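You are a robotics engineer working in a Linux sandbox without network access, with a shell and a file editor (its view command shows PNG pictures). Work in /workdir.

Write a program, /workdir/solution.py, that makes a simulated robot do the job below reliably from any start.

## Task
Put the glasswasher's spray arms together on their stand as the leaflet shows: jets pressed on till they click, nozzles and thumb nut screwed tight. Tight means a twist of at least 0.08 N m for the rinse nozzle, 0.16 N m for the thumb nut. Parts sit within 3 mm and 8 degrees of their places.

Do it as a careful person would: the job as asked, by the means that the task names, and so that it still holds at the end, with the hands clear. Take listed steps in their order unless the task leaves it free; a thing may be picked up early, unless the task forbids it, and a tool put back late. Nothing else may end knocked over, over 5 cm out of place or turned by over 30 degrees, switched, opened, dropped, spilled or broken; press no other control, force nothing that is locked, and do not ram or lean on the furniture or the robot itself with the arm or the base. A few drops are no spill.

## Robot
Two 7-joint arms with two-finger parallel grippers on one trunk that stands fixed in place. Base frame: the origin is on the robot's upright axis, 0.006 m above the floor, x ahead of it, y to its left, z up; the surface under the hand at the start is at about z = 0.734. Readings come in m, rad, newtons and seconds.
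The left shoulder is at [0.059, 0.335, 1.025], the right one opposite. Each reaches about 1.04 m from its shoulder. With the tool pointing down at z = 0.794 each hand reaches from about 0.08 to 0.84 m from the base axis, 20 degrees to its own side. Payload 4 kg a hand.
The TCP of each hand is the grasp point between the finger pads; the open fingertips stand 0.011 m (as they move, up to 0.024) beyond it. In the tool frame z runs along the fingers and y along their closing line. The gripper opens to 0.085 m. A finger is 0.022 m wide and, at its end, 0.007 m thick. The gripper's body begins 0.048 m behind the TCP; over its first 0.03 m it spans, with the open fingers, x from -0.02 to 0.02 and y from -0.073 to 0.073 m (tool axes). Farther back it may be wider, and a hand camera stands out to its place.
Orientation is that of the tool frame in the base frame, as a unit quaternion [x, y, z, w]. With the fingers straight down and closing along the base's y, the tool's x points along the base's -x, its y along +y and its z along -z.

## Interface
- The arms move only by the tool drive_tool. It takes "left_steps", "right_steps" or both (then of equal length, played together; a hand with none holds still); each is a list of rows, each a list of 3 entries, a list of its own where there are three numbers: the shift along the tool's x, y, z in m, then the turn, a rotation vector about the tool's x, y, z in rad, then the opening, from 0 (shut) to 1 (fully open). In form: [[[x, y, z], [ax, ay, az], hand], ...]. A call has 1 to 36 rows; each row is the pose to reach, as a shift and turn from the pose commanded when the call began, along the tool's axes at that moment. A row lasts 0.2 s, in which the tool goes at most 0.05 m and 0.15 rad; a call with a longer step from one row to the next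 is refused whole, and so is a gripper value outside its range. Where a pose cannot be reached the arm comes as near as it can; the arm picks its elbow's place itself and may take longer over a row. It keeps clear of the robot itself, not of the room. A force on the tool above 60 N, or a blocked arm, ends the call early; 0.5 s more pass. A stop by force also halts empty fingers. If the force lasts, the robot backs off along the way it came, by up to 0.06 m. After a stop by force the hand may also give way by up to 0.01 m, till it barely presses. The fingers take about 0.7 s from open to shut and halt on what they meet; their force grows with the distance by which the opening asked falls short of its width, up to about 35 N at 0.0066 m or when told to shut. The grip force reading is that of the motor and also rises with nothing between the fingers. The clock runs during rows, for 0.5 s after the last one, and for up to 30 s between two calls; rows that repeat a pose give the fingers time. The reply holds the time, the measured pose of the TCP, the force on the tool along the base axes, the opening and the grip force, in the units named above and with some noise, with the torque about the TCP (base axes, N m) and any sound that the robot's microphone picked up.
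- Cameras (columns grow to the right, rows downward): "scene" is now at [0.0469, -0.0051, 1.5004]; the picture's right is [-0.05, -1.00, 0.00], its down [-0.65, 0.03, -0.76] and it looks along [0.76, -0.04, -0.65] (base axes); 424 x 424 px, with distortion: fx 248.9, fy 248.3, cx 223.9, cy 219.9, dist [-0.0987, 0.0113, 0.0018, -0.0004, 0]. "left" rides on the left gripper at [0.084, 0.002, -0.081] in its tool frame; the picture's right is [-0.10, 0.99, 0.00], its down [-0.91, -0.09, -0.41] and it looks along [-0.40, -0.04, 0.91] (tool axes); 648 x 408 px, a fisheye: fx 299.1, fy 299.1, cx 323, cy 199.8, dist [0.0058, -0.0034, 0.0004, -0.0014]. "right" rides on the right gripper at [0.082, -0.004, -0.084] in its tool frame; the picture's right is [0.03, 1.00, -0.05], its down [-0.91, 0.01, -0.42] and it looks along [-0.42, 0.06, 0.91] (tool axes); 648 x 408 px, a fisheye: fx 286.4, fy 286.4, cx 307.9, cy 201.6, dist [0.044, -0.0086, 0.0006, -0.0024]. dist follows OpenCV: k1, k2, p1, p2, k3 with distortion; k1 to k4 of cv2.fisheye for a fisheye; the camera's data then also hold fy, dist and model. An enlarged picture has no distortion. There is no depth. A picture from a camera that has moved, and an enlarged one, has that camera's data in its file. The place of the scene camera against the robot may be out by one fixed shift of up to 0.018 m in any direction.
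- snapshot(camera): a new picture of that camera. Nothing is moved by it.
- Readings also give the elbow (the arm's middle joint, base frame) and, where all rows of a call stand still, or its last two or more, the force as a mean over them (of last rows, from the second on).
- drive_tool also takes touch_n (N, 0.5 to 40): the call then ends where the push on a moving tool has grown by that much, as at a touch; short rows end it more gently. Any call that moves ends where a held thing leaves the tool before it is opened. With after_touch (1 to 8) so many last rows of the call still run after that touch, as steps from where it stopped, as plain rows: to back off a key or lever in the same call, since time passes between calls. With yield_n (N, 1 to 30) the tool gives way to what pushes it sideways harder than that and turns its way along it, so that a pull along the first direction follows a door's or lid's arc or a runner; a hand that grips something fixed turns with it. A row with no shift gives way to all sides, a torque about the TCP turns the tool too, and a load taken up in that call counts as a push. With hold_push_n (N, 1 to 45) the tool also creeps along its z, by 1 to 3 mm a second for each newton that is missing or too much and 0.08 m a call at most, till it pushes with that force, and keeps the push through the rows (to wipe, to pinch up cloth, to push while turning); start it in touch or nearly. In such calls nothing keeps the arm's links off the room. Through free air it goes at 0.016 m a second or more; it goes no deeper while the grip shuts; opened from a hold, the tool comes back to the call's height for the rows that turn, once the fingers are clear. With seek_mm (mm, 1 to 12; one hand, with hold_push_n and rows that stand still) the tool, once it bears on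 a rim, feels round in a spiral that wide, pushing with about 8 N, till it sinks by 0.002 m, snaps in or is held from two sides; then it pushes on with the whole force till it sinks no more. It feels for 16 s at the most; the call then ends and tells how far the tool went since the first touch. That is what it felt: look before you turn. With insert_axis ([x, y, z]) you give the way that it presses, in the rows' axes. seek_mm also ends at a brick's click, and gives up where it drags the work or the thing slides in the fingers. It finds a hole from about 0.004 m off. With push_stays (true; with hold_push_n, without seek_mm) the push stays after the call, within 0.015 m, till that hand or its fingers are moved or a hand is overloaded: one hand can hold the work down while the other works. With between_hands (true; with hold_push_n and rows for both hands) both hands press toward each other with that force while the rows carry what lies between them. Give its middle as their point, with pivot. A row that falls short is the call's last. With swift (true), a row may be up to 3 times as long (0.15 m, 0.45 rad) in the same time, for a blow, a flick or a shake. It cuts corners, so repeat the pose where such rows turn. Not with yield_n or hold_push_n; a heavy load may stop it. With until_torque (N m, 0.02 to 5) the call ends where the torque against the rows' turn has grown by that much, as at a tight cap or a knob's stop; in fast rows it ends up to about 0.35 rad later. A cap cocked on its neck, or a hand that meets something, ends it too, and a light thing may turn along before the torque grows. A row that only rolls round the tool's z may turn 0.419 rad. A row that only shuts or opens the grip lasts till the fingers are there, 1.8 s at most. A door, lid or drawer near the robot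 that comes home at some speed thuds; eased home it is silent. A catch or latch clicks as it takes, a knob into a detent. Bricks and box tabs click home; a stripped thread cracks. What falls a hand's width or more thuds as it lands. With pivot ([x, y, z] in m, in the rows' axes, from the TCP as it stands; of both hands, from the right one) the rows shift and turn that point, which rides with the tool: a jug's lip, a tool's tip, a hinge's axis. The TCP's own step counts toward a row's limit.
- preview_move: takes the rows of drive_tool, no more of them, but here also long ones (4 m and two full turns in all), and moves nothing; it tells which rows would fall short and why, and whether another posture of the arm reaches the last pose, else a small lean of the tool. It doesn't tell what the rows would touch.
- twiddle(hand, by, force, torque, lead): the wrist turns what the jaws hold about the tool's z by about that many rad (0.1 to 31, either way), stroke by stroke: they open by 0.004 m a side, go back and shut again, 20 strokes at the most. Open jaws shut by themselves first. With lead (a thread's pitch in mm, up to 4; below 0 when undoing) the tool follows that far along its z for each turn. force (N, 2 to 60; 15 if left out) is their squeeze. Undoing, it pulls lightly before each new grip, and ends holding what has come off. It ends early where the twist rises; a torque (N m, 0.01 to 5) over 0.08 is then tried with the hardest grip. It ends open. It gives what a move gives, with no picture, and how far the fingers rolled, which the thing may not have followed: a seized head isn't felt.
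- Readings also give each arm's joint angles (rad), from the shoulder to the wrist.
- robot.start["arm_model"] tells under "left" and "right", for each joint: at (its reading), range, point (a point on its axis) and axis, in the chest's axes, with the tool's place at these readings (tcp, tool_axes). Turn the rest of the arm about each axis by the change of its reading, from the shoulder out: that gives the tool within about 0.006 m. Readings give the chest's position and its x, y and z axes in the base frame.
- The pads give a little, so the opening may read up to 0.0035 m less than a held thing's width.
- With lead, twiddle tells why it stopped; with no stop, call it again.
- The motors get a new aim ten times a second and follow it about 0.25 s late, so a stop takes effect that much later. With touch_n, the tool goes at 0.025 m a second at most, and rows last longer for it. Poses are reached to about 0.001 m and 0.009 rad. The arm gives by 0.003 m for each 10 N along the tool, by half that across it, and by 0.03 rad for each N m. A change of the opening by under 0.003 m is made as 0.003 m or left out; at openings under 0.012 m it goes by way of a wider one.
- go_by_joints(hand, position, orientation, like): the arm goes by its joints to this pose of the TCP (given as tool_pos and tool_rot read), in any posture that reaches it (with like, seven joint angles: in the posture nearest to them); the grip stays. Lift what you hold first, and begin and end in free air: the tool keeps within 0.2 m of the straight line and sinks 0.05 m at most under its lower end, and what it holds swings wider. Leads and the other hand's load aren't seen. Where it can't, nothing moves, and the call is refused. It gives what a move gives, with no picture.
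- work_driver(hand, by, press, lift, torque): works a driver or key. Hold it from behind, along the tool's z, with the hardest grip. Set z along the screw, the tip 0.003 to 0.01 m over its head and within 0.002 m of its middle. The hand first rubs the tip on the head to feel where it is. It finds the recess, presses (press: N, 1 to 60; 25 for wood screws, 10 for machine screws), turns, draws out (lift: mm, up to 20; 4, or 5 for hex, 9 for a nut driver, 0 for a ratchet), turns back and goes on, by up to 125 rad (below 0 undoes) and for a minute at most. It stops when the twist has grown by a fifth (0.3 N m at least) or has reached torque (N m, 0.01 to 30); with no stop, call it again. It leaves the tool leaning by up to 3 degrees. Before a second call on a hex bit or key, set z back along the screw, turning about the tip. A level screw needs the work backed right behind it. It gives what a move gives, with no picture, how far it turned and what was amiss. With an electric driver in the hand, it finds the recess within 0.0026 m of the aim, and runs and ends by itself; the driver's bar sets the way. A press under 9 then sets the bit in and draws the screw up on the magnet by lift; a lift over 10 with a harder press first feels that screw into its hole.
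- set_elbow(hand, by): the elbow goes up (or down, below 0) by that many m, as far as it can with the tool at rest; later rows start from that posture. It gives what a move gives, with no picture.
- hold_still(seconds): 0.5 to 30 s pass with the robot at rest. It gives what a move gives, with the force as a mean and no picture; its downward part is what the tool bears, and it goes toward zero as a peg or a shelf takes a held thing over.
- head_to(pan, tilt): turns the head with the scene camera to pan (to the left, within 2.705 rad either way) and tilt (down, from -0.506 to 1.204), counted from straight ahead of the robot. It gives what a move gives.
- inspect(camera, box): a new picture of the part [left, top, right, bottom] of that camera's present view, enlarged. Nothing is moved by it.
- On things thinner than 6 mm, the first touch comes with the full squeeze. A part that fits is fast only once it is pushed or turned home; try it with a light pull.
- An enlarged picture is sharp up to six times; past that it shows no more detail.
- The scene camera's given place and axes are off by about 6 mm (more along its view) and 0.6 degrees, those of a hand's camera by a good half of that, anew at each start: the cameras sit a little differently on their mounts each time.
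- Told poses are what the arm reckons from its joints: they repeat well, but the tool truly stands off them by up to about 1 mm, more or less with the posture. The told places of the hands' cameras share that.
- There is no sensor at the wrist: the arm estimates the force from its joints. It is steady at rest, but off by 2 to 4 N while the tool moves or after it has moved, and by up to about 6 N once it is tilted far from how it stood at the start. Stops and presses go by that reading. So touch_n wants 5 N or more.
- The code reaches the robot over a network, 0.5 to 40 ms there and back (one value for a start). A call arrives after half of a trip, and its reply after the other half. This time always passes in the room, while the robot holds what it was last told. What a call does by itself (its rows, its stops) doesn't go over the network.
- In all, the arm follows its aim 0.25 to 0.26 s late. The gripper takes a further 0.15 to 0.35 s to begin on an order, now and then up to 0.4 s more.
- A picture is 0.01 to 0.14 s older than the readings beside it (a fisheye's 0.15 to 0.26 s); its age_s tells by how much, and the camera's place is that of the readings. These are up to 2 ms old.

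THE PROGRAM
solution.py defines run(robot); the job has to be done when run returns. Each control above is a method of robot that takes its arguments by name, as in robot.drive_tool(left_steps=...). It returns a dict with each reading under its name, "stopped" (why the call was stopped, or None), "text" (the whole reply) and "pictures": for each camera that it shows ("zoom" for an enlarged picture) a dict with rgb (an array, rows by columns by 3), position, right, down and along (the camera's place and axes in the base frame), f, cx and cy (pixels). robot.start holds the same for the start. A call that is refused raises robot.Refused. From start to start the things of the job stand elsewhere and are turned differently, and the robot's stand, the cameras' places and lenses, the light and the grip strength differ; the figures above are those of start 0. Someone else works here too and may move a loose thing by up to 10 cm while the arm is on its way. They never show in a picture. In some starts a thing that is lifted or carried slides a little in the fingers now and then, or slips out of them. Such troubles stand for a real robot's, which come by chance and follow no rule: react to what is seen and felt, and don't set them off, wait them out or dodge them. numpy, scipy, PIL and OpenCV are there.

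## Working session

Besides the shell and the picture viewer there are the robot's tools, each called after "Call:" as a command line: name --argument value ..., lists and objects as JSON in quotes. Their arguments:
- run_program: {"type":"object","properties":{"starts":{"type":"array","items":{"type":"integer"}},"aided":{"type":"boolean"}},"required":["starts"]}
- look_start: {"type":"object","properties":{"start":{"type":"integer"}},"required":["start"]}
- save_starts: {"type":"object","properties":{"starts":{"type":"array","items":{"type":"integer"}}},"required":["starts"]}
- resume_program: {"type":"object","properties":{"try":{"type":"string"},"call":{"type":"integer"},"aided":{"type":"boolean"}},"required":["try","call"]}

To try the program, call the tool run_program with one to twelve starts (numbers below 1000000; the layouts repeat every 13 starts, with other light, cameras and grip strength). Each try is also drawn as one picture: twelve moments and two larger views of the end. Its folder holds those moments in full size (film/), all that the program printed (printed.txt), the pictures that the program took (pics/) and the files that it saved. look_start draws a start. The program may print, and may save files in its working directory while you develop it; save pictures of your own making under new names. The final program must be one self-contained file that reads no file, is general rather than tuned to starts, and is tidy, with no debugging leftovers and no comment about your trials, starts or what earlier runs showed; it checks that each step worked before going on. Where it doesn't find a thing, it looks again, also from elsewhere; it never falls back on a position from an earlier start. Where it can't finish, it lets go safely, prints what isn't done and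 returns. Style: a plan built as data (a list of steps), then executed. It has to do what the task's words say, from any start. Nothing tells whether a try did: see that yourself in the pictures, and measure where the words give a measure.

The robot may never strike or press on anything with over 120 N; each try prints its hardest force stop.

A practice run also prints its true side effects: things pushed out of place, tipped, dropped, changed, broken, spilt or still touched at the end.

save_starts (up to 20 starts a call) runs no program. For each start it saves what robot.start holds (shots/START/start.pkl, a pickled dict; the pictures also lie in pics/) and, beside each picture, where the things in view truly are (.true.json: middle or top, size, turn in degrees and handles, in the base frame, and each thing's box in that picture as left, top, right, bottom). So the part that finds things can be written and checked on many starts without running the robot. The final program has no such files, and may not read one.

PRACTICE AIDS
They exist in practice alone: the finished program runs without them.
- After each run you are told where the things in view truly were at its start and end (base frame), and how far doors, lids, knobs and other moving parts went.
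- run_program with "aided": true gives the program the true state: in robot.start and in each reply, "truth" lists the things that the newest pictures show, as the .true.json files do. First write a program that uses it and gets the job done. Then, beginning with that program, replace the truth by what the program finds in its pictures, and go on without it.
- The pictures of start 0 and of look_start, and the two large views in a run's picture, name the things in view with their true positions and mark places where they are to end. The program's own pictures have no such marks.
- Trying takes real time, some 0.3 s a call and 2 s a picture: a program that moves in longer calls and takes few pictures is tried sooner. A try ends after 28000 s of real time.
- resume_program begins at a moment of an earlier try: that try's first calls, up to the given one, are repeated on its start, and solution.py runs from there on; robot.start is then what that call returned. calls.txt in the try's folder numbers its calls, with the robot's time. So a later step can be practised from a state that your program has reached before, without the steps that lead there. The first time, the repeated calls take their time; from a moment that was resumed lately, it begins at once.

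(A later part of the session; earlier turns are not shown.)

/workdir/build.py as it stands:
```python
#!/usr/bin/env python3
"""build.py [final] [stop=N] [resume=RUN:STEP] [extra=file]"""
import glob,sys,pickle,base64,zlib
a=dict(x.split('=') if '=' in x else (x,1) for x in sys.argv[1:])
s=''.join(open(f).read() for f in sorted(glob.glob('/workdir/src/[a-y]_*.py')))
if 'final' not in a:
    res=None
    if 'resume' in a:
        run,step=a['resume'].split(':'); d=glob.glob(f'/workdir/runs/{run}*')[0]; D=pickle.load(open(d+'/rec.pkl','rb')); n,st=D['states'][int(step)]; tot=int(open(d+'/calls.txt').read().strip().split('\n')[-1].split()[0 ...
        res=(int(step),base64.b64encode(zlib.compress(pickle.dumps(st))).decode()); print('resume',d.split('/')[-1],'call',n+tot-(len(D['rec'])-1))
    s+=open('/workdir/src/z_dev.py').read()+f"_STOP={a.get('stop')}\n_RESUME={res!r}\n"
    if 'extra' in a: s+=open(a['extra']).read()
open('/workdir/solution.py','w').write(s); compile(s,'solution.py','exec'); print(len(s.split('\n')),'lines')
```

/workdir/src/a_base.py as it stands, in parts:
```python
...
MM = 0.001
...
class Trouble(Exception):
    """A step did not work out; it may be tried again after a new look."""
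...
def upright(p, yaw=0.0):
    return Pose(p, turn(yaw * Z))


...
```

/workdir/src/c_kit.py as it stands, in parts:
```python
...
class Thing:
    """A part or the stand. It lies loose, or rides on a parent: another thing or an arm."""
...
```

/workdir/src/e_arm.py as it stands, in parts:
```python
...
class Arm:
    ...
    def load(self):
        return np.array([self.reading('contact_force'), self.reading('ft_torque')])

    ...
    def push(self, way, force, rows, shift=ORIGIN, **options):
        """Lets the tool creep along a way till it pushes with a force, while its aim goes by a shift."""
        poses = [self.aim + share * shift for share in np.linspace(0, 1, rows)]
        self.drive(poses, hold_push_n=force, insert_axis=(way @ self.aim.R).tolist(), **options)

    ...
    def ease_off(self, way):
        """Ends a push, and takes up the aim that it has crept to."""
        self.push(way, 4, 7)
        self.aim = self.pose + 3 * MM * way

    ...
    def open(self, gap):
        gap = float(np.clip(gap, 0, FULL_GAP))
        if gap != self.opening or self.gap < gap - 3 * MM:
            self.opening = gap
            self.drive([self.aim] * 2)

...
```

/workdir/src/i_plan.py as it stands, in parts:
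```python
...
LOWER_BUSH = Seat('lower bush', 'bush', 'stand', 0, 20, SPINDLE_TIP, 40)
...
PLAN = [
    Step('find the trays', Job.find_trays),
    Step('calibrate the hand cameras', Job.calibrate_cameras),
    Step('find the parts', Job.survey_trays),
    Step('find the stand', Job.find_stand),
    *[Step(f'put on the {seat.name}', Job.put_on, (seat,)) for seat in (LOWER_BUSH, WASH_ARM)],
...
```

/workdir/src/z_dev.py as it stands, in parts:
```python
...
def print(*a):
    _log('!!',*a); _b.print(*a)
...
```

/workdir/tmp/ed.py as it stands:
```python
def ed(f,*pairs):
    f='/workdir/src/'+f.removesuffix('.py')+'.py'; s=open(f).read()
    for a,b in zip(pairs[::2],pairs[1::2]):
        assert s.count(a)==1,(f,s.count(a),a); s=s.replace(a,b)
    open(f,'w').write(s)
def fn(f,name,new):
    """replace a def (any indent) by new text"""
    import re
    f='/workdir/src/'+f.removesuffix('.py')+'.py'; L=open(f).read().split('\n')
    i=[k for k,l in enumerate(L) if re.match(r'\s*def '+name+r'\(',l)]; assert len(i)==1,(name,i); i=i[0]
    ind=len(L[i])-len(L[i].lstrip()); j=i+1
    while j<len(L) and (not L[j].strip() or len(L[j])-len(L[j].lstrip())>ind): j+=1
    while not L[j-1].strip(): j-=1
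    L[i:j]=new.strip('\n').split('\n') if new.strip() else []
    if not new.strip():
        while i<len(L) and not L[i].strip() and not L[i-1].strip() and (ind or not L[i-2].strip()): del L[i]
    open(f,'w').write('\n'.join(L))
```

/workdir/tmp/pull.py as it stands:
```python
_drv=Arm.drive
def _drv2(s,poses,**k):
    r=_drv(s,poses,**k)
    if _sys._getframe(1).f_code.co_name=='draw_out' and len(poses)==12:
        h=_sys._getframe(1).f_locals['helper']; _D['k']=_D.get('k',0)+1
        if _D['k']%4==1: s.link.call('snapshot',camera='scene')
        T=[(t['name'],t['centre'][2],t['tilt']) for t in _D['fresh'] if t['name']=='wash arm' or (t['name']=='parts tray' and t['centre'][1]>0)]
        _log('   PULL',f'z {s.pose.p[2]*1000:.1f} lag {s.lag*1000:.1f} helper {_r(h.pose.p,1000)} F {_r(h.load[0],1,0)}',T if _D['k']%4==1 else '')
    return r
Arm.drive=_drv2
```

```bash
cd /workdir && for s in 72 46 85; do echo "== $s"; grep -B11 -m1 PULL runs/064_start$s/log.txt | cut -c1-260; done; python3 - <<'E'
import pickle
for s in (72,46):
    D=pickle.load(open(f'/workdir/runs/064_start{s}/rec.pkl','rb'))
    idx=[i for i,(n,k,e) in enumerate(D['rec']) if k.get('push_stays')]
    for i in range(idx[0]-1,idx[3]+5):
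        n,k,e=D['rec'][i]; print(s,i,n,e['right_tool_pos'],e['right_contact_force'],e['left_tool_pos'],e['left_contact_force'],e['stopped'])
E
```

```text
== 72
 #132 go_by r n=0 t=242 p=[721.2 197.2 961.3] F=[0 1 1] gap=0.0 q3=0.15 q4=0.89 q7=1.0 ey=-0.14   
 #133 drive r n=14 t=246 p=[721.1 196.8 797.8] F=[1 -1 -0] gap=0.0 q3=-0.05 q4=0.99 q7=1.3 ey=-0.14   
 #134 drive r n=28 t=251 p=[721.6 196.7 769.4] F=[-0 -0 2] gap=0.0 q3=-0.10 q4=0.99 q7=1.4 ey=-0.15 {'touch_n': 7}  stopped in row 24 (right hand): the force on the tool changed by as much as was asked; the
 #135 drive r n=7 t=253 p=[721.8 197.0 769.3] F=[-5 -5 12] gap=0.0 q3=-0.12 q4=0.99 q7=1.4 ey=-0.15 {'hold_push_n': 11.2, 'push_stays': True}  
 #136 drive r n=7 t=255 p=[721.5 196.6 769.1] F=[-2 -2 20] gap=0.0 q3=-0.18 q4=1.01 q7=1.4 ey=-0.16 {'hold_push_n': 22.4, 'push_stays': True}  
 #137 drive r n=7 t=257 p=[721.3 196.4 768.9] F=[-6 -6 32] gap=0.0 q3=-0.21 q4=1.02 q7=1.5 ey=-0.17 {'hold_push_n': 32, 'push_stays': True}  
 #138 drive r n=7 t=259 p=[720.8 196.3 769.1] F=[0 0 4] gap=0.0 q3=-0.27 q4=1.04 q7=1.5 ey=-0.17 {'hold_push_n': 32, 'push_stays': True}  stopped in row 7 (right hand): the arm was blocked; the commanded pose is now the measured
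 #139 drive l n=2 t=261 p=[762.4 321.2 774.2] F=[-2 3 1] gap=28.1 q3=0.17 q4=1.33 q7=-0.3 ey=0.28   
 #140 drive l n=7 t=263 p=[762.1 320.8 780.5] F=[2 3 -8] gap=28.1 q3=0.18 q4=1.33 q7=-0.4 ey=0.28   
 #141 drive l n=12 t=266 p=[762.4 321.0 781.5] F=[2 4 -7] gap=28.1 q3=0.18 q4=1.33 q7=-0.3 ey=0.28   
 #142 snapshot 
   PULL z 781.5 lag -5.7 helper [721.1 195.8 772.6] F [-3 -2 7] [('wash arm', 0.766, 0), ('parts tray', 0.752, 2)]
== 46
 #129 go_by r n=0 t=236 p=[719.8 197.1 960.2] F=[1 0 0] gap=0.0 q3=0.13 q4=0.90 q7=1.0 ey=-0.14   
 #130 drive r n=14 t=239 p=[719.5 197.0 797.4] F=[-1 1 1] gap=0.0 q3=-0.07 q4=1.00 q7=1.3 ey=-0.15   
 #131 drive r n=28 t=245 p=[719.7 197.0 766.9] F=[0 -0 1] gap=0.0 q3=-0.13 q4=1.00 q7=1.4 ey=-0.15 {'touch_n': 7}  stopped in row 26 (right hand): the force on the tool changed by as much as was asked; the
 #132 drive r n=7 t=247 p=[719.7 196.8 766.7] F=[-5 -6 12] gap=0.0 q3=-0.15 q4=1.00 q7=1.4 ey=-0.15 {'hold_push_n': 11.2, 'push_stays': True}  
 #133 drive r n=7 t=248 p=[719.4 196.5 766.5] F=[-4 -2 21] gap=0.0 q3=-0.21 q4=1.02 q7=1.5 ey=-0.16 {'hold_push_n': 22.4, 'push_stays': True}  
 #134 drive r n=7 t=251 p=[719.2 196.3 766.5] F=[-2 -1 3] gap=0.0 q3=-0.26 q4=1.04 q7=1.5 ey=-0.17 {'hold_push_n': 32, 'push_stays': True}  stopped in row 7 (right hand): the arm was blocked; the commanded pose is now the measured
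 #135 drive r n=7 t=253 p=[719.2 196.0 766.0] F=[-16 -13 31] gap=0.0 q3=-0.33 q4=1.05 q7=1.6 ey=-0.18 {'hold_push_n': 32, 'push_stays': True}  
 #136 drive l n=2 t=254 p=[761.1 320.0 774.9] F=[1 1 2] gap=28.0 q3=0.17 q4=1.34 q7=-0.3 ey=0.28   
 #137 drive l n=8 t=256 p=[760.9 320.8 774.9] F=[9 0 -15] gap=28.0 q3=0.18 q4=1.33 q7=-0.3 ey=0.28   
 #138 drive l n=12 t=259 p=[760.8 321.1 775.3] F=[9 1 -15] gap=28.0 q3=0.18 q4=1.33 q7=-0.3 ey=0.28   
 #139 snapshot 
   PULL z 775.3 lag -12.6 helper [719.5 196.7 766.0] F [-16 -13 33] [('wash arm', 0.759, 0), ('parts tray', 0.748, 0)]
== 85
 #133 go_by r n=0 t=240 p=[720.5 196.5 959.2] F=[-0 2 -0] gap=0.0 q3=0.13 q4=0.91 q7=1.0 ey=-0.14   
 #134 drive r n=14 t=243 p=[720.7 195.9 797.1] F=[1 1 -0] gap=0.0 q3=-0.07 q4=1.00 q7=1.3 ey=-0.15   
 #135 drive r n=28 t=248 p=[720.6 195.9 769.4] F=[-1 1 -0] gap=0.0 q3=-0.11 q4=0.99 q7=1.4 ey=-0.15 {'touch_n': 7}  stopped in row 24 (right hand): the force on the tool changed by as much as was asked; the
 #136 drive r n=7 t=250 p=[720.5 195.8 769.2] F=[-7 -4 11] gap=0.0 q3=-0.13 q4=1.00 q7=1.4 ey=-0.15 {'hold_push_n': 11.2, 'push_stays': True}  
 #137 drive r n=7 t=252 p=[720.2 195.5 769.0] F=[-4 -0 20] gap=0.0 q3=-0.19 q4=1.02 q7=1.4 ey=-0.16 {'hold_push_n': 22.4, 'push_stays': True}  
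 #138 drive r n=7 t=254 p=[720.2 195.1 768.8] F=[-7 -4 32] gap=0.0 q3=-0.22 q4=1.03 q7=1.5 ey=-0.17 {'hold_push_n': 32, 'push_stays': True}  
 #139 drive r n=7 t=256 p=[719.9 194.8 768.9] F=[-0 1 2] gap=0.0 q3=-0.28 q4=1.06 q7=1.5 ey=-0.18 {'hold_push_n': 32, 'push_stays': True}  stopped in row 7 (right hand): the arm was blocked; the commanded pose is now the measured
 #140 drive l n=2 t=258 p=[760.3 319.5 773.3] F=[-2 0 -0] gap=28.1 q3=0.19 q4=1.48 q7=-0.5 ey=0.27   
 #141 drive l n=7 t=260 p=[761.1 319.4 783.7] F=[1 -0 -11] gap=28.1 q3=0.22 q4=1.48 q7=-0.5 ey=0.26   
 #142 drive l n=12 t=263 p=[761.3 319.6 784.3] F=[2 1 -11] gap=28.1 q3=0.21 q4=1.48 q7=-0.5 ey=0.26   
 #143 snapshot 
   PULL z 784.3 lag -2.0 helper [720.6 195.0 775.0] F [-2 -1 8] [('wash arm', 0.769, 1), ('parts tray', 0.754, 2)]
72 134 drive_tool [0.7216, 0.1967, 0.7694] [-0.5, -0.3, 1.9] [0.763, 0.319, 0.7739] [0.2, 1.4, 1.3] stopped in row 24 (right hand): the force on the tool changed by as much as was asked; the commanded pose now lies on the row's line, as far along as the tool got
72 135 drive_tool [0.7218, 0.197, 0.7693] [-5.2, -5.2, 11.7] [0.7629, 0.319, 0.7739] [0.2, 1.5, 1.3] None
72 136 drive_tool [0.7215, 0.1966, 0.7691] [-2.2, -2.5, 20.1] [0.7627, 0.3191, 0.774] [0.2, 1.4, 1.3] None
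72 137 drive_tool [0.7213, 0.1964, 0.7689] [-5.9, -5.6, 31.9] [0.7625, 0.3189, 0.7743] [0.3, 1.4, 1.3] None
72 138 drive_tool [0.7208, 0.1963, 0.7691] [0.0, 0.1, 3.6] [0.7631, 0.3191, 0.7736] [-0.1, 1.3, 1.0] stopped in row 7 (right hand): the arm was blocked; the commanded pose is now the measured one
72 139 drive_tool [0.7208, 0.1964, 0.7691] [0.7, 0.5, 3.5] [0.7624, 0.3212, 0.7742] [-1.8, 2.9, 1.3] None
72 140 drive_tool [0.7209, 0.196, 0.7724] [-2.8, -1.3, 6.5] [0.7621, 0.3208, 0.7805] [1.7, 2.8, -8.0] None
72 141 drive_tool [0.7211, 0.1958, 0.7726] [-2.7, -1.7, 6.9] [0.7624, 0.321, 0.7815] [1.9, 3.5, -7.2] NoneTraceback (most recent call last):
  File "<stdin>", line 6, in <module>
KeyError: 'right_tool_pos'
```

```bash
cd /workdir && python3 - <<'E'
exec(open('tmp/ed.py').read())
fn('e_arm','hold_down','''
    def hold_down(self, force):
        """Bears down and stays so; gives way to any sideways force, which would slide the work."""
        unloaded = self.load[0]
        for share in (0.35, 0.7, 1, 1, 1):
            self.push(-Z, share * force, 7, 0.8 * MM * (self.load[0] - unloaded) * [1, 1, 0], push_stays=True)
            if (self.load[0] - unloaded)[2] > 0.85 * force:
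                return
        self.ease_off(-Z)
        raise Trouble(f'the {self.side} hand does not keep up its push')
''')
E
sed -n 300,580p src/h_job.py
```

```text
        bench, part = self.bench, arm.held

        def pose_at(point):
            return upright(point, bench.stand.pose.yaw + yaw) @ part.local.inverse

        views = self.study(arm, lambda: bench.point(seat, seat.tip), pose_at)
        seen = bench.sight(bench.fitted[seat.on], bench.point(seat, seat.tip), views)
        tip = self.sagged(seat, seen)
        mouth = tip @ pose_at(ORIGIN) @ Pose(aside)
        over = mouth + ((seen - tip.p) * [0.6, 0.6, 1] + 12 * MM * Z)
        goal = mouth + (seat.z - seat.tip) * bench.size * Z
        if seat.x or seat.thread:
            goal += -8 * MM * Z
        else:
            hand = finger_shape(arm.gap + PLAY) + arm.wrist
            goal = self.clear_of(goal + MM * Z, hand, bench.obstacles(part), 1.5 * MM)
        self.carry(arm, over)
        arm.tuck(arm.line(over, goal))
        arm.glide(over + -6 * MM * Z)
        arm.glide(over + -9 * MM * Z)
        arm.bear_on(goal)
        return over, tip.p[2]

    def work_on(self, arm, seat, yaw):
        """Offers the held part till it has gone down over the tip of its seat.

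        A threaded part goes on by too little to tell by its height; it is on if it cannot be moved sideways or up.
        """
        bench, part = self.bench, arm.held
        for aside in AIMS:
            over, tip = self.offer(arm, seat, yaw, aside)
            depth, down = (tip - part.pose.p[2]) / bench.size, arm.pose
            inward = heading(bearing(bench.stand.pose.p - bench.point(seat, 0)) if seat.x else bench.stand.pose.yaw)
            if seat.engaged < depth < (seat.tip - seat.z + 1 if seat.x else math.inf):
                if not seat.thread:
                    return
                arm.drive([down + 0.5 * MM * Z])
                if arm.held_from(inward):
                    return
            arm.drive(arm.line(arm.aim, over, 4 * MM))
            if arm.lag < -3.5 * MM or arm.held_from(inward):
                arm.drive(arm.line(arm.aim, down, 4 * MM))
                return
        raise Trouble(f'the {seat.kind} does not go on')

    def lower_on(self, arm, seat, yaw):
        """Puts the held part on its seat. If it slips out right over the seat, it may well be on."""
        try:
            self.work_on(arm, seat, yaw)
        except Trouble:
            if not arm.empty or norm((arm.held.pose.p - self.bench.point(seat, seat.tip))[:2]) > 12 * MM:
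                raise

    def leave(self, arm, seat):
        """Lets go of a part on its seat and looks whether it sits there."""
        bench, part, parent = self.bench, arm.held, self.bench.fitted[seat.on]
        place = np.array([seat.x, 0, seat.z + seat.thread]) * bench.size
        self.let_go(arm, parent, parent.pose @ upright(place, part.pose.yaw - parent.pose.yaw))
        bench.loose.remove(part)
        bench.fitted[seat.name], part.seat = part, seat
        self.draw_off(arm, part)
        self.see_seated(arm, part)

    def draw_off(self, arm, part):
        """Takes the open fingers straight up off a fitted part."""
        top = max(self.bench.point(part.seat, part.seat.tip)[2], part.pose.p[2] + part.kind.height)
        arm.lift(max(5 * MM, top + 34 * MM - arm.pose.p[2]), 10 * MM)

    def see_seated(self, arm, part):
        """Notes whether a part has gone down to its seat or to the start of its thread, and else where it stuck."""
        seat, size = part.seat, self.bench.size
        height = self.check_seat(arm, seat, seat.thread * size + 3 * MM)
        part.seated = part.fast or height < seat.thread * size + 3 * MM
        part.local.p[2] = seat.z * size + (seat.thread * size if part.seated else height)

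    def ease_down(self, part):
        """Takes hold again of a round part that has stuck over its seat, and lowers it."""
        seat, width = part.seat, 2 * part.kind.radius
        arm, hold, _ = self.choose_stance(part, lambda lean: grip_pose(width, lean, 4 * MM), width + PLAY, 0)
        self.close_in(arm, hold + self.stand_over(arm, part, hold, width + PLAY))
        arm.shut_on(width)
        arm.feel(hold + self.bench.point(seat, seat.z) + part.kind.height * Z)
        arm.open(width + PLAY)
        self.draw_off(arm, part)
        self.see_seated(arm, part)

    def check_seat(self, arm, seat, limit):
        """How far a part stands over its seat, from as many views as it takes to see it under the limit."""
        bench, part = self.bench, self.bench.fitted[seat.name]
        views, heights = [], []
        arm.open(FULL_GAP)
        for slant in (0.45, 0.5, 0.55):
            self.travel(arm, self.viewpoint(arm, arm.aim, part.pose @ (part.kind.height * Z), views, slant))
            views.append(arm.look(bench.assembly().skin[:, 0]))
            bench.track(views)
            heights += bench.heights_on(seat, views)
            if heights and heights[-1] < limit:
                break
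        if heights:
            return heights[-1]
        if not part.fast:
            del bench.fitted[seat.name]
        raise Trouble(f'the {part.kind.name} is not to be seen on its seat')

    def put_on(self, seat):
        """Puts a part on the spindle, or loosely on its thread."""
        fitted = self.bench.fitted
        if seat.name not in fitted:
            arm, yaw = self.fetch(seat)
            self.lower_on(arm, seat, yaw)
            self.leave(arm, seat)
        elif not fitted[seat.name].seated:
            self.see_seated(self.nearest_arm(self.bench.stand.pose.p), fitted[seat.name])
        part = fitted[seat.name]
        if not part.seated and part.kind.round:
            self.ease_down(part)
        if not part.seated:
            raise Trouble(f'the {part.kind.name} has not gone down to its seat')
        self.true_up(ROUGHLY)

    def press(self, arm, seat, clicks, forces, slant):
        """Pushes on a jet, so much aslant toward the spindle, harder and harder till a click is heard.

        Then eases off, and tells whether the click came.
        """
        bench, start = self.bench, arm.pose
        way = unit(slant * heading(bearing(bench.stand.pose.p - bench.point(seat, 0))) - Z)
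        for force in forces:
            if self.link.clicks > clicks or start.p[2] - arm.pose.p[2] > 10 * MM:
                break
            arm.push(way, force, 4)
        arm.ease_off(way)
        return self.link.clicks > clicks

    def swing_over_plate(self, seat):
        """Swings an outer peg over a corner of the stand's plate, where a straight push cannot tip the stand."""
        stand, corner = self.bench.stand.pose, bearing(PLATE)
        peg = np.sign((stand.inverse @ self.bench.point(seat, 0))[0]) * abs(seat.x) * self.bench.size * X
        options = [(norm(stand @ (turn(offset * Z) @ peg) - arm.shoulder), offset)
                   for offset in (-corner, corner) for arm in self.hands]
        self.true_up(offset=cheapest(options)[1])

    def push_home(self, jet):
        """Presses a jet that sits loose on its peg with the shut fingertips, squarely, so that it does not cock."""
        seat = jet.seat
        if abs(seat.x) > PLATE[0]:
            self.swing_over_plate(seat)
        arm, hold, _ = self.choose_stance(jet, lambda lean: push_pose(lean, jet.kind.height + 4 * MM), 0, 0)
        rise = (jet.kind.height + (seat.z - seat.tip) * self.bench.size) * Z
        pressed = self.sagged(seat, self.stand_over(arm, jet, hold, 0) - rise) @ (hold + rise)
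        arm.glide(pressed + (arm.aim.p[2] - pressed.p[2] - 6 * MM) * Z)
        clicks = self.link.clicks
        arm.feel(pressed + -14 * MM * Z)
        jet.fast = self.press(arm, seat, clicks, PUSHES, ARM_SAG)
        arm.lift(30 * MM, 5 * MM)
        self.check_seat(arm, seat, 3 * MM)
        if not jet.fast:
            raise Trouble('the jet does not click')

    def click_on(self, seat):
        """Presses a jet on to its peg till it clicks: in the grip, or else with the shut fingertips.

        Out beyond the stand's plate the push in the grip is aimed inward, so that the stand does not tip.
        """
        fitted = self.bench.fitted
        if seat.name not in fitted:
            arm, yaw = self.fetch(seat)
            clicks, slant = self.link.clicks, 0.45 if abs(seat.x) > PLATE[0] else ARM_SAG
            self.lower_on(arm, seat, yaw)
            arm.held.fast = not arm.empty and self.press(arm, seat, clicks, PUSHES[:-2], slant)
            self.leave(arm, seat)
        if not fitted[seat.name].fast:
            self.push_home(fitted[seat.name])
        self.true_up(ROUGHLY)

    def stand_over(self, arm, part, hold, gap):
        """Takes a hand over a fitted part; returns the middle of the part's top."""
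        top = part.kind.height * Z
        arm.open(FULL_GAP / 2)
        views = self.study(arm, lambda: part.pose @ top, lambda point: hold + point)
        seen = self.bench.sight(part, part.pose @ top, views)
        arm.open(gap)
        self.carry(arm, hold + (seen + top + 2 * MM * Z))
        return seen

    def stroke(self, arm, part, start, axis, swing, sink):
        """Turns a part clockwise in a light grip, which slips when it is home, and swings back open."""
        width, shares = 2 * part.kind.radius, np.linspace(0, 1, math.ceil(swing / 0.13) + 1)
        arm.opening = width - 4 * MM
        arm.follow([start.turned(-share * swing * Z, axis) + -share * sink * Z for share in shares])
        if arm.reading('gripper_force') < 6:
            raise Trouble(f'the {part.kind.name} is not between the fingers')
        arm.opening = width + 9 * MM
        arm.follow([arm.aim] + [start.turned(-share * swing * Z, axis) + -sink * Z for share in shares[-2::-1]])

    def try_twist(self, arm, part, axis, swing):
        """Swings on, then turns a part a little in the hardest grip; returns the torque that it withstood.

        On a spray arm, which turns freely, the torque also shows as a sideways force.
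        """
        start, width = arm.aim, 2 * part.kind.radius
        to_middle = [start.turned(-angle * Z, axis) for angle in np.linspace(0, swing, 2 + int(swing / 0.13))]
        arm.follow(to_middle)
        arm.shut_on(width)
        arm.drive([to_middle[-1].turned(-angle * Z, axis) for angle in (0.08, 0.16, 0.24)])
        wound = arm.load
        arm.open(width + 9 * MM)
        force, torque = wound - arm.load
        arm.follow(to_middle[::-1])
        if part.seat.x:
            torque = (torque + np.cross(force, axis - self.bench.stand.pose.p)) / 2
        return torque[2]

    def screw_tight(self, seat):
        """Turns a nozzle or the nut down its thread till it withstands well over the torque asked for."""
        self.put_on(seat)
        bench, part = self.bench, self.bench.fitted[seat.name]
        if part.fast:
            return
        home, gap = np.array([seat.x, 0, seat.z]) * bench.size, 2 * part.kind.radius + PLAY
        travel, lead = max(0.0, part.local.p[2] - home[2]), seat.pitch * bench.size
        turns = travel / lead + 1
        arm, hold, swing = self.choose_stance(part, lambda lean: grip_pose(gap - PLAY, lean, 4 * MM), gap, turns)
        top = self.stand_over(arm, part, hold, gap)
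        turning = [(hold + top).turned(-angle * Z, top) for angle in np.arange(0.1, swing + 0.05, 0.1)]
        self.close_in(arm, hold + top, turning)
        swing = min(swing, max(0.6, 0.1 * arm.clear_run(arm.angles, turning)))
        sink, excess, shares = lead * swing / (2 * math.pi), 0.0, itertools.cycle((0.42, 0.3, 0.54))
        for sunk in np.arange(0, travel + 2.5 * lead, sink):
            self.stroke(arm, part, hold + (top - min(sunk, travel) * Z), top, swing, np.clip(travel - sunk, 0, sink))
            if sunk + sink > travel + 0.2 * lead:
                excess += max(0.0, self.try_twist(arm, part, top, next(shares) * swing) / seat.torque - 1)
            if excess > PROOF_OF_TWIST:
                break
        arm.lift(travel + part.kind.height + 12 * MM, 8 * MM)
        part.local = upright(home)
        height = self.check_seat(arm, seat, 2 * MM)
        part.fast = excess > PROOF_OF_TWIST and height < 3 * MM
        if not part.fast:
            part.local += height * Z
            raise Trouble(f'the {part.kind.name} is not screwed home')
        self.true_up(ROUGHLY)

    def put_back(self, arm):
        """Puts the held part down where it came from or, if that has failed, on whatever is under it."""
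        part = arm.held
        place, part.came_from = part.came_from, None
        if place:
            self.set_down(arm, place)
        else:
            arm.feel(arm.aim + (self.bench.floor(part.pose.p) - part.pose.p), 6, 4 * MM)
            self.let_go(arm)

    def free_hands(self):
        """Puts back what a hand holds, and takes it up over the work."""
        for arm in self.arms:
            part = arm.held
            if not arm.empty:
                self.put_back(arm)
            if part in self.bench.loose:
                self.bench.loose.remove(part)
            arm.held = None
            arm.open(max(arm.opening, arm.gap + PLAY / 2))
            self.rise(arm)

    def withdraw(self):
        self.free_hands()
        for arm in self.arms:
            self.park(arm)

    def recover(self):
        """Frees the hands after a trouble; whatever may have shifted is looked at anew, and from elsewhere."""
        bench, hands = self.bench, [arm.pose.p for arm in self.arms if not arm.parked]
        self.dead_ends += hands
        self.free_hands()
        bench.loose = [part for part in bench.loose if all(norm((part.pose.p - hand)[:2]) > 0.13 for hand in hands)]
        if bench.fitted:
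            self.review()
```

```bash
cd /workdir && cat > tmp/bushon.py <<'E'
_fs=PLAN[3].action
def _fs2(job):
    _fs(job); b=job.bench
    t=b.fitted['lower bush']=Thing(b.kit['bush'],upright(LOWER_BUSH.z*b.size*Z)); t.parent=b.stand; t.seat=LOWER_BUSH; t.seated=True
    b.loose=[]
PLAN[3]=PLAN[3]._replace(action=_fs2)
E
./build.py stop=6 extra=tmp/bushon.py; tail -2 runs/059_start86/calls.txt
```

```text
2495 lines
323 514.9 s drive_tool
324 517.8 s go_by_joints
```

Call:
resume_program --try "059_start86" --call 324 --aided true

```text
start 86: the program ran to its end; ended at 677 s after 102 calls; force stops 0; side effects: none; picture: runs/065_start86/film.png
truly, at the start (base frame, m): spindle stand middle [0.632, -0.458, 0.816], turned -121.0 degrees; bearing bush middle [0.326, -0.554, 0.76], turned 180.0 degrees; wash arm middle [0.834, -0.162, 0.766], turned 146.0 degrees; spacer sleeve middle [0.446, -0.627, 0.768], turned 122.0 degrees; rinse arm middle [0.318, -0.724, 0.764], turned 162.0 degrees; bearing bush middle [0.405, -0.698, 0.76], turned 115.0 degrees; wash jet middle [0.805, -0.271, 0.762], turned -43.0 degrees; wash jet middle [0.348, -0.643, 0.762], turned 55.0 degrees; wash jet middle [0.377, -0.572, 0.762], turned -118.0 degrees; wash jet middle [0.78, -0.297, 0.762], turned -126.0 degrees; rinse nozzle middle [0.68, -0.254, 0.763], turned 3.0 degrees; rinse nozzle middle [0.748, -0.17, 0.763], turned 153.0 degrees; thumb nut middle [0.281, -0.606, 0.763], turned -39.0 degrees; parts tray middle [0.375, -0.667, 0.756], turned -125.0 degrees
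truly, at the end (base frame, m): spindle stand middle [0.632, -0.458, 0.816], turned -121.0 degrees; bearing bush middle [0.326, -0.554, 0.76], turned 180.0 degrees; wash arm middle [0.632, -0.458, 0.797], turned -121.0 degrees; spacer sleeve middle [0.446, -0.627, 0.768], turned 122.0 degrees; rinse arm middle [0.318, -0.724, 0.764], turned 162.0 degrees; wash jet middle [0.805, -0.271, 0.762], turned -43.0 degrees; wash jet middle [0.78, -0.297, 0.762], turned -126.0 degrees; rinse nozzle middle [0.68, -0.254, 0.763], turned 3.0 degrees; rinse nozzle middle [0.748, -0.17, 0.763], turned 153.0 degrees; thumb nut middle [0.281, -0.606, 0.763], turned -39.0 degrees; parts tray middle [0.781, -0.209, 0.756], turned -132.0 degrees; parts tray middle [0.375, -0.667, 0.756], turned -125.0 degrees; glasswasher arm set leaflet middle [0.682, -0.808, 0.882], turned -126.0 degrees
```

```bash
cd /workdir && grep -E "make_out|choose_grasp|check_loose|check_held|!!|offer|heights_on|^==" runs/065_start86/log.txt | cut -c1-170; ./build.py stop=6 extra=tmp/pull.py
```

```text
== 0 find the trays  (call 2, t 0, cpu 0, wall 2)
== 1 calibrate the hand cameras  (call 6, t 520, cpu 1, wall 4)
== 2 find the parts  (call 39, t 568, cpu 4, wall 50)
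      search make_out_arm [0.53 0.52 0.52 0.51 0.48 0.40 0.40 0.40]
      search make_out_arm [0.53 0.53 0.53 0.53 0.53 0.53 0.49 0.44]
    make_out_arm 0.46 rinse arm err[0.1 1.2 0.2] yaw 0.5 tilt 0.0/0 tilt 0.00
      search make_out_arm [0.63 0.63 0.63 0.63 0.61 0.60 0.41 0.33]
      search make_out_arm [0.63 0.63 0.63 0.63 0.63 0.63 0.63 0.63]
    make_out_arm 0.63 wash arm err[-1.0 0.6 -1.8] yaw -0.1 tilt 19.4/21 tilt 0.34
== 3 find the stand  (call 57, t 588, cpu 12, wall 81)
== 4 put on the lower bush  (call 60, t 596, cpu 13, wall 86)
== 5 put on the wash arm  (call 60, t 596, cpu 13, wall 86)
      search make_out_arm [0.53 0.51 0.47 0.44 0.43 0.42 0.41 0.40]
      search make_out_arm [0.54 0.54 0.54 0.53 0.53 0.51 0.49 0.45]
    make_out_arm 0.46 rinse arm err[0.0 0.7 0.2] yaw 0.5 tilt 0.0/0 tilt 0.00
      search make_out_arm [0.65 0.65 0.65 0.65 0.64 0.64 0.43 0.31]
      search make_out_arm [0.65 0.65 0.65 0.65 0.65 0.65 0.65 0.65]
    make_out_arm 0.65 wash arm err[-1.0 0.4 -1.3] yaw -0.1 tilt 19.8/21 tilt 0.35
    choose_grasp 14.3 right lean 0.36->0.42 at [-49 0 29] twist -0.41->1.31 stretch 0.560->0.557 tilt 0.3->0.0
      search check_loose [0.66 0.64]
    check_loose wash arm err[-0.8 0.2 -0.9] yaw -0.0 tilt 19.8/21
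      search check_held [0.89 0.89 0.88 0.88]
    check_held 0.89 d[-0.1 0.3 0.0] r[0.1 -0.1 0.1] wash arm err[-0.9 -0.1 -0.8] yaw 0.2 tilt 0.2/1
      search check_held [0.88 0.87 0.87 0.87]
    check_held 0.87 d[0.4 -0.1 -0.1] r[0.1 -0.3 0.0] wash arm err[-0.5 0.8 -0.9] yaw -0.1 tilt 0.2/1
    offer wash arm aside [0.0 0.0 0.0] depth 98.5 foot 783.4 lag 0.1 [632.0 -458.0 797.0] yaw -121.0 tilt 1
      search heights_on [0.64 0.64 0.62]
    heights_on [1.2]wash arm err[-1.1 0.8 -1.1] yaw -0.4 tilt 0.4/0
== end (call 102, t 677, cpu 36, wall 190)
2499 lines
```

Call:
run_program --starts '[85,72,7,20]' --aided true

```text
start 85: the program ran to its end; ended at 502 s after 279 calls; force stops 0; side effects: none; picture: runs/066_start85/film.png
truly, at the start (base frame, m): spindle stand middle [0.725, -0.052, 0.813], turned -127.0 degrees; bearing bush middle [0.593, -0.318, 0.752], turned 69.0 degrees; wash arm middle [0.654, 0.292, 0.759], turned 14.0 degrees; spacer sleeve middle [0.749, -0.329, 0.761], turned 24.0 degrees; rinse arm middle [0.706, -0.442, 0.756], turned -170.0 degrees; bearing bush middle [0.613, -0.408, 0.752], turned 134.0 degrees; wash jet middle [0.751, 0.182, 0.754], turned -77.0 degrees; wash jet middle [0.637, 0.196, 0.754], turned 175.0 degrees; wash jet middle [0.67, 0.144, 0.754], turned -168.0 degrees; wash jet middle [0.752, 0.136, 0.754], turned 82.0 degrees; rinse nozzle middle [0.657, -0.314, 0.756], turned -36.0 degrees; rinse nozzle middle [0.673, -0.393, 0.756], turned -6.0 degrees; thumb nut middle [0.755, -0.387, 0.755], turned -107.0 degrees; parts tray middle [0.684, 0.206, 0.748], turned -71.0 degrees; parts tray middle [0.711, -0.389, 0.748], turned -87.0 degrees
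truly, at the end (base frame, m): spindle stand middle [0.725, -0.052, 0.813], turned -127.0 degrees; bearing bush middle [0.726, -0.052, 0.77], turned 76.0 degrees; wash arm middle [0.725, -0.052, 0.792], turned 53.0 degrees; spacer sleeve middle [0.749, -0.329, 0.761], turned 24.0 degrees; rinse arm middle [0.706, -0.442, 0.756], turned -170.0 degrees; bearing bush middle [0.613, -0.408, 0.752], turned 134.0 degrees; wash jet middle [0.752, 0.184, 0.754], turned -77.0 degrees; wash jet middle [0.638, 0.198, 0.754], turned 175.0 degrees; wash jet middle [0.671, 0.146, 0.754], turned -167.0 degrees; wash jet middle [0.753, 0.138, 0.754], turned 82.0 degrees; rinse nozzle middle [0.657, -0.314, 0.756], turned -36.0 degrees; rinse nozzle middle [0.673, -0.393, 0.756], turned -6.0 degrees; thumb nut middle [0.755, -0.387, 0.755], turned -107.0 degrees; parts tray middle [0.684, 0.207, 0.748], turned -71.0 degrees; parts tray middle [0.711, -0.389, 0.748], turned -87.0 degrees; glasswasher arm set leaflet middle [1.008, -0.246, 0.873], turned -89.0 degrees

start 72: the program ran to its end; ended at 544 s after 297 calls; force stops 0; side effects: none; picture: runs/066_start72/film.png
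truly, at the start (base frame, m): spindle stand middle [0.725, -0.052, 0.813], turned -127.0 degrees; bearing bush middle [0.593, -0.318, 0.752], turned 69.0 degrees; wash arm middle [0.654, 0.292, 0.759], turned 14.0 degrees; spacer sleeve middle [0.749, -0.329, 0.761], turned 24.0 degrees; rinse arm middle [0.706, -0.442, 0.756], turned -170.0 degrees; bearing bush middle [0.613, -0.408, 0.752], turned 134.0 degrees; wash jet middle [0.751, 0.182, 0.754], turned -77.0 degrees; wash jet middle [0.637, 0.196, 0.754], turned 175.0 degrees; wash jet middle [0.67, 0.144, 0.754], turned -168.0 degrees; wash jet middle [0.752, 0.136, 0.754], turned 82.0 degrees; rinse nozzle middle [0.657, -0.314, 0.756], turned -36.0 degrees; rinse nozzle middle [0.673, -0.393, 0.756], turned -6.0 degrees; thumb nut middle [0.755, -0.387, 0.755], turned -107.0 degrees; parts tray middle [0.711, -0.389, 0.748], turned -87.0 degrees; parts tray middle [0.684, 0.206, 0.748], turned -71.0 degrees
truly, at the end (base frame, m): spindle stand middle [0.725, -0.052, 0.813], turned -127.0 degrees; bearing bush middle [0.726, -0.052, 0.77], turned 77.0 degrees; wash arm middle [0.726, -0.052, 0.792], turned 53.0 degrees; spacer sleeve middle [0.749, -0.329, 0.761], turned 24.0 degrees; rinse arm middle [0.706, -0.442, 0.756], turned -170.0 degrees; bearing bush middle [0.613, -0.408, 0.752], turned 134.0 degrees; wash jet middle [0.75, 0.182, 0.754], turned -77.0 degrees; wash jet middle [0.637, 0.196, 0.754], turned 175.0 degrees; wash jet middle [0.669, 0.144, 0.754], turned -167.0 degrees; wash jet middle [0.751, 0.137, 0.754], turned 82.0 degrees; rinse nozzle middle [0.657, -0.314, 0.756], turned -36.0 degrees; rinse nozzle middle [0.673, -0.393, 0.756], turned -6.0 degrees; thumb nut middle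 [0.755, -0.387, 0.755], turned -107.0 degrees; parts tray middle [0.683, 0.206, 0.748], turned -71.0 degrees; glasswasher arm set leaflet middle [1.008, -0.246, 0.873], turned -89.0 degrees; parts tray middle [0.711, -0.389, 0.748], turned -87.0 degrees

start 7: the program ran to its end; ended at 543 s after 300 calls; force stops 0; side effects: none; picture: runs/066_start7/film.png
truly, at the start (base frame, m): spindle stand middle [0.725, -0.052, 0.813], turned -127.0 degrees; bearing bush middle [0.593, -0.318, 0.752], turned 69.0 degrees; wash arm middle [0.654, 0.292, 0.759], turned 14.0 degrees; spacer sleeve middle [0.749, -0.329, 0.761], turned 24.0 degrees; rinse arm middle [0.706, -0.442, 0.756], turned -170.0 degrees; bearing bush middle [0.613, -0.408, 0.752], turned 134.0 degrees; wash jet middle [0.751, 0.182, 0.754], turned -77.0 degrees; wash jet middle [0.637, 0.196, 0.754], turned 175.0 degrees; wash jet middle [0.67, 0.144, 0.754], turned -168.0 degrees; wash jet middle [0.752, 0.136, 0.754], turned 82.0 degrees; rinse nozzle middle [0.657, -0.314, 0.756], turned -36.0 degrees; rinse nozzle middle [0.673, -0.393, 0.756], turned -6.0 degrees; thumb nut middle [0.755, -0.387, 0.755], turned -107.0 degrees; parts tray middle [0.711, -0.389, 0.748], turned -87.0 degrees; parts tray middle [0.684, 0.206, 0.748], turned -71.0 degrees
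truly, at the end (base frame, m): spindle stand middle [0.725, -0.052, 0.813], turned -127.0 degrees; bearing bush middle [0.725, -0.052, 0.77], turned 77.0 degrees; wash arm middle [0.725, -0.052, 0.792], turned 53.0 degrees; spacer sleeve middle [0.749, -0.329, 0.761], turned 24.0 degrees; rinse arm middle [0.706, -0.442, 0.756], turned -170.0 degrees; bearing bush middle [0.613, -0.408, 0.752], turned 134.0 degrees; wash jet middle [0.752, 0.184, 0.754], turned -77.0 degrees; wash jet middle [0.638, 0.198, 0.754], turned 175.0 degrees; wash jet middle [0.671, 0.146, 0.754], turned -167.0 degrees; wash jet middle [0.753, 0.138, 0.754], turned 82.0 degrees; rinse nozzle middle [0.657, -0.314, 0.756], turned -36.0 degrees; rinse nozzle middle [0.673, -0.393, 0.756], turned -6.0 degrees; thumb nut middle [0.755, -0.387, 0.755], turned -107.0 degrees; parts tray middle [0.685, 0.207, 0.748], turned -71.0 degrees; parts tray middle [0.711, -0.389, 0.748], turned -87.0 degrees; glasswasher arm set leaflet middle [1.008, -0.246, 0.873], turned -89.0 degrees

start 20: the program ran to its end; ended at 528 s after 287 calls; force stops 0; side effects: none; picture: runs/066_start20/film.png
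truly, at the start (base frame, m): spindle stand middle [0.725, -0.052, 0.813], turned -127.0 degrees; bearing bush middle [0.593, -0.318, 0.752], turned 69.0 degrees; wash arm middle [0.654, 0.292, 0.759], turned 14.0 degrees; spacer sleeve middle [0.749, -0.329, 0.761], turned 24.0 degrees; rinse arm middle [0.706, -0.442, 0.756], turned -170.0 degrees; bearing bush middle [0.613, -0.408, 0.752], turned 134.0 degrees; wash jet middle [0.751, 0.182, 0.754], turned -77.0 degrees; wash jet middle [0.637, 0.196, 0.754], turned 175.0 degrees; wash jet middle [0.67, 0.144, 0.754], turned -168.0 degrees; wash jet middle [0.752, 0.136, 0.754], turned 82.0 degrees; rinse nozzle middle [0.657, -0.314, 0.756], turned -36.0 degrees; rinse nozzle middle [0.673, -0.393, 0.756], turned -6.0 degrees; thumb nut middle [0.755, -0.387, 0.755], turned -107.0 degrees; parts tray middle [0.684, 0.206, 0.748], turned -71.0 degrees; parts tray middle [0.711, -0.389, 0.748], turned -87.0 degrees
truly, at the end (base frame, m): spindle stand middle [0.725, -0.052, 0.813], turned -127.0 degrees; bearing bush middle [0.726, -0.052, 0.77], turned 76.0 degrees; wash arm middle [0.726, -0.052, 0.792], turned 46.0 degrees; spacer sleeve middle [0.749, -0.329, 0.761], turned 24.0 degrees; rinse arm middle [0.706, -0.442, 0.756], turned -170.0 degrees; bearing bush middle [0.613, -0.408, 0.752], turned 134.0 degrees; wash jet middle [0.751, 0.182, 0.754], turned -77.0 degrees; wash jet middle [0.637, 0.196, 0.754], turned 175.0 degrees; wash jet middle [0.669, 0.144, 0.754], turned -167.0 degrees; wash jet middle [0.751, 0.137, 0.754], turned 82.0 degrees; rinse nozzle middle [0.657, -0.314, 0.756], turned -36.0 degrees; rinse nozzle middle [0.673, -0.393, 0.756], turned -6.0 degrees; thumb nut middle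 [0.755, -0.387, 0.755], turned -107.0 degrees; parts tray middle [0.683, 0.206, 0.748], turned -71.0 degrees; parts tray middle [0.711, -0.389, 0.748], turned -87.0 degrees; glasswasher arm set leaflet middle [1.008, -0.246, 0.873], turned -89.0 degrees
```

```bash
cd /workdir && for s in 85 72 7 20; do grep -c PULL runs/066_start$s/log.txt; grep PULL runs/066_start$s/log.txt | grep tray | sed -n '1p;$p' | cut -c9-150; done; ./build.py final && awk 'length>120' solution.py | wc -l; python3 -m pyflakes solution.py 2>&1 | head; cp solution.py old/solution_067.py; rm -rf old/src_067; cp -r src old/src_067
```

```text
37
z 774.8 lag -12.6 helper [720.4 196.2 768.8] F [-15 -11 32] [('wash arm', 0.759, 0), ('parts tray', 0.748, 0)]
z 800.6 lag 0.9 helper [720.8 197.1 768.7] F [-12 -9 30] [('wash arm', 0.777, 2), ('parts tray', 0.748, 0)]
41
z 774.1 lag -12.5 helper [720.3 197.1 768.8] F [-6 -3 32] [('wash arm', 0.759, 0), ('parts tray', 0.748, 0)]
z 799.5 lag 0.5 helper [720.0 197.4 768.8] F [-6 -3 33] [('wash arm', 0.776, 2), ('parts tray', 0.748, 0)]
41
z 775.6 lag -12.3 helper [719.9 196.0 768.1] F [-15 -16 31] [('wash arm', 0.759, 0), ('parts tray', 0.748, 0)]
z 800.7 lag 0.3 helper [720.9 196.7 768.3] F [-13 -14 31] [('wash arm', 0.776, 2), ('parts tray', 0.748, 0)]
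43
z 774.5 lag -12.6 helper [719.4 196.7 769.3] F [-7 -5 32] [('wash arm', 0.759, 0), ('parts tray', 0.748, 0)]
z 788.2 lag -12.8 helper [719.5 196.7 769.3] F [-6 -4 31] [('wash arm', 0.767, 2), ('parts tray', 0.748, 0)]
2361 lines
0
python3.13: No module named pyflakes
```

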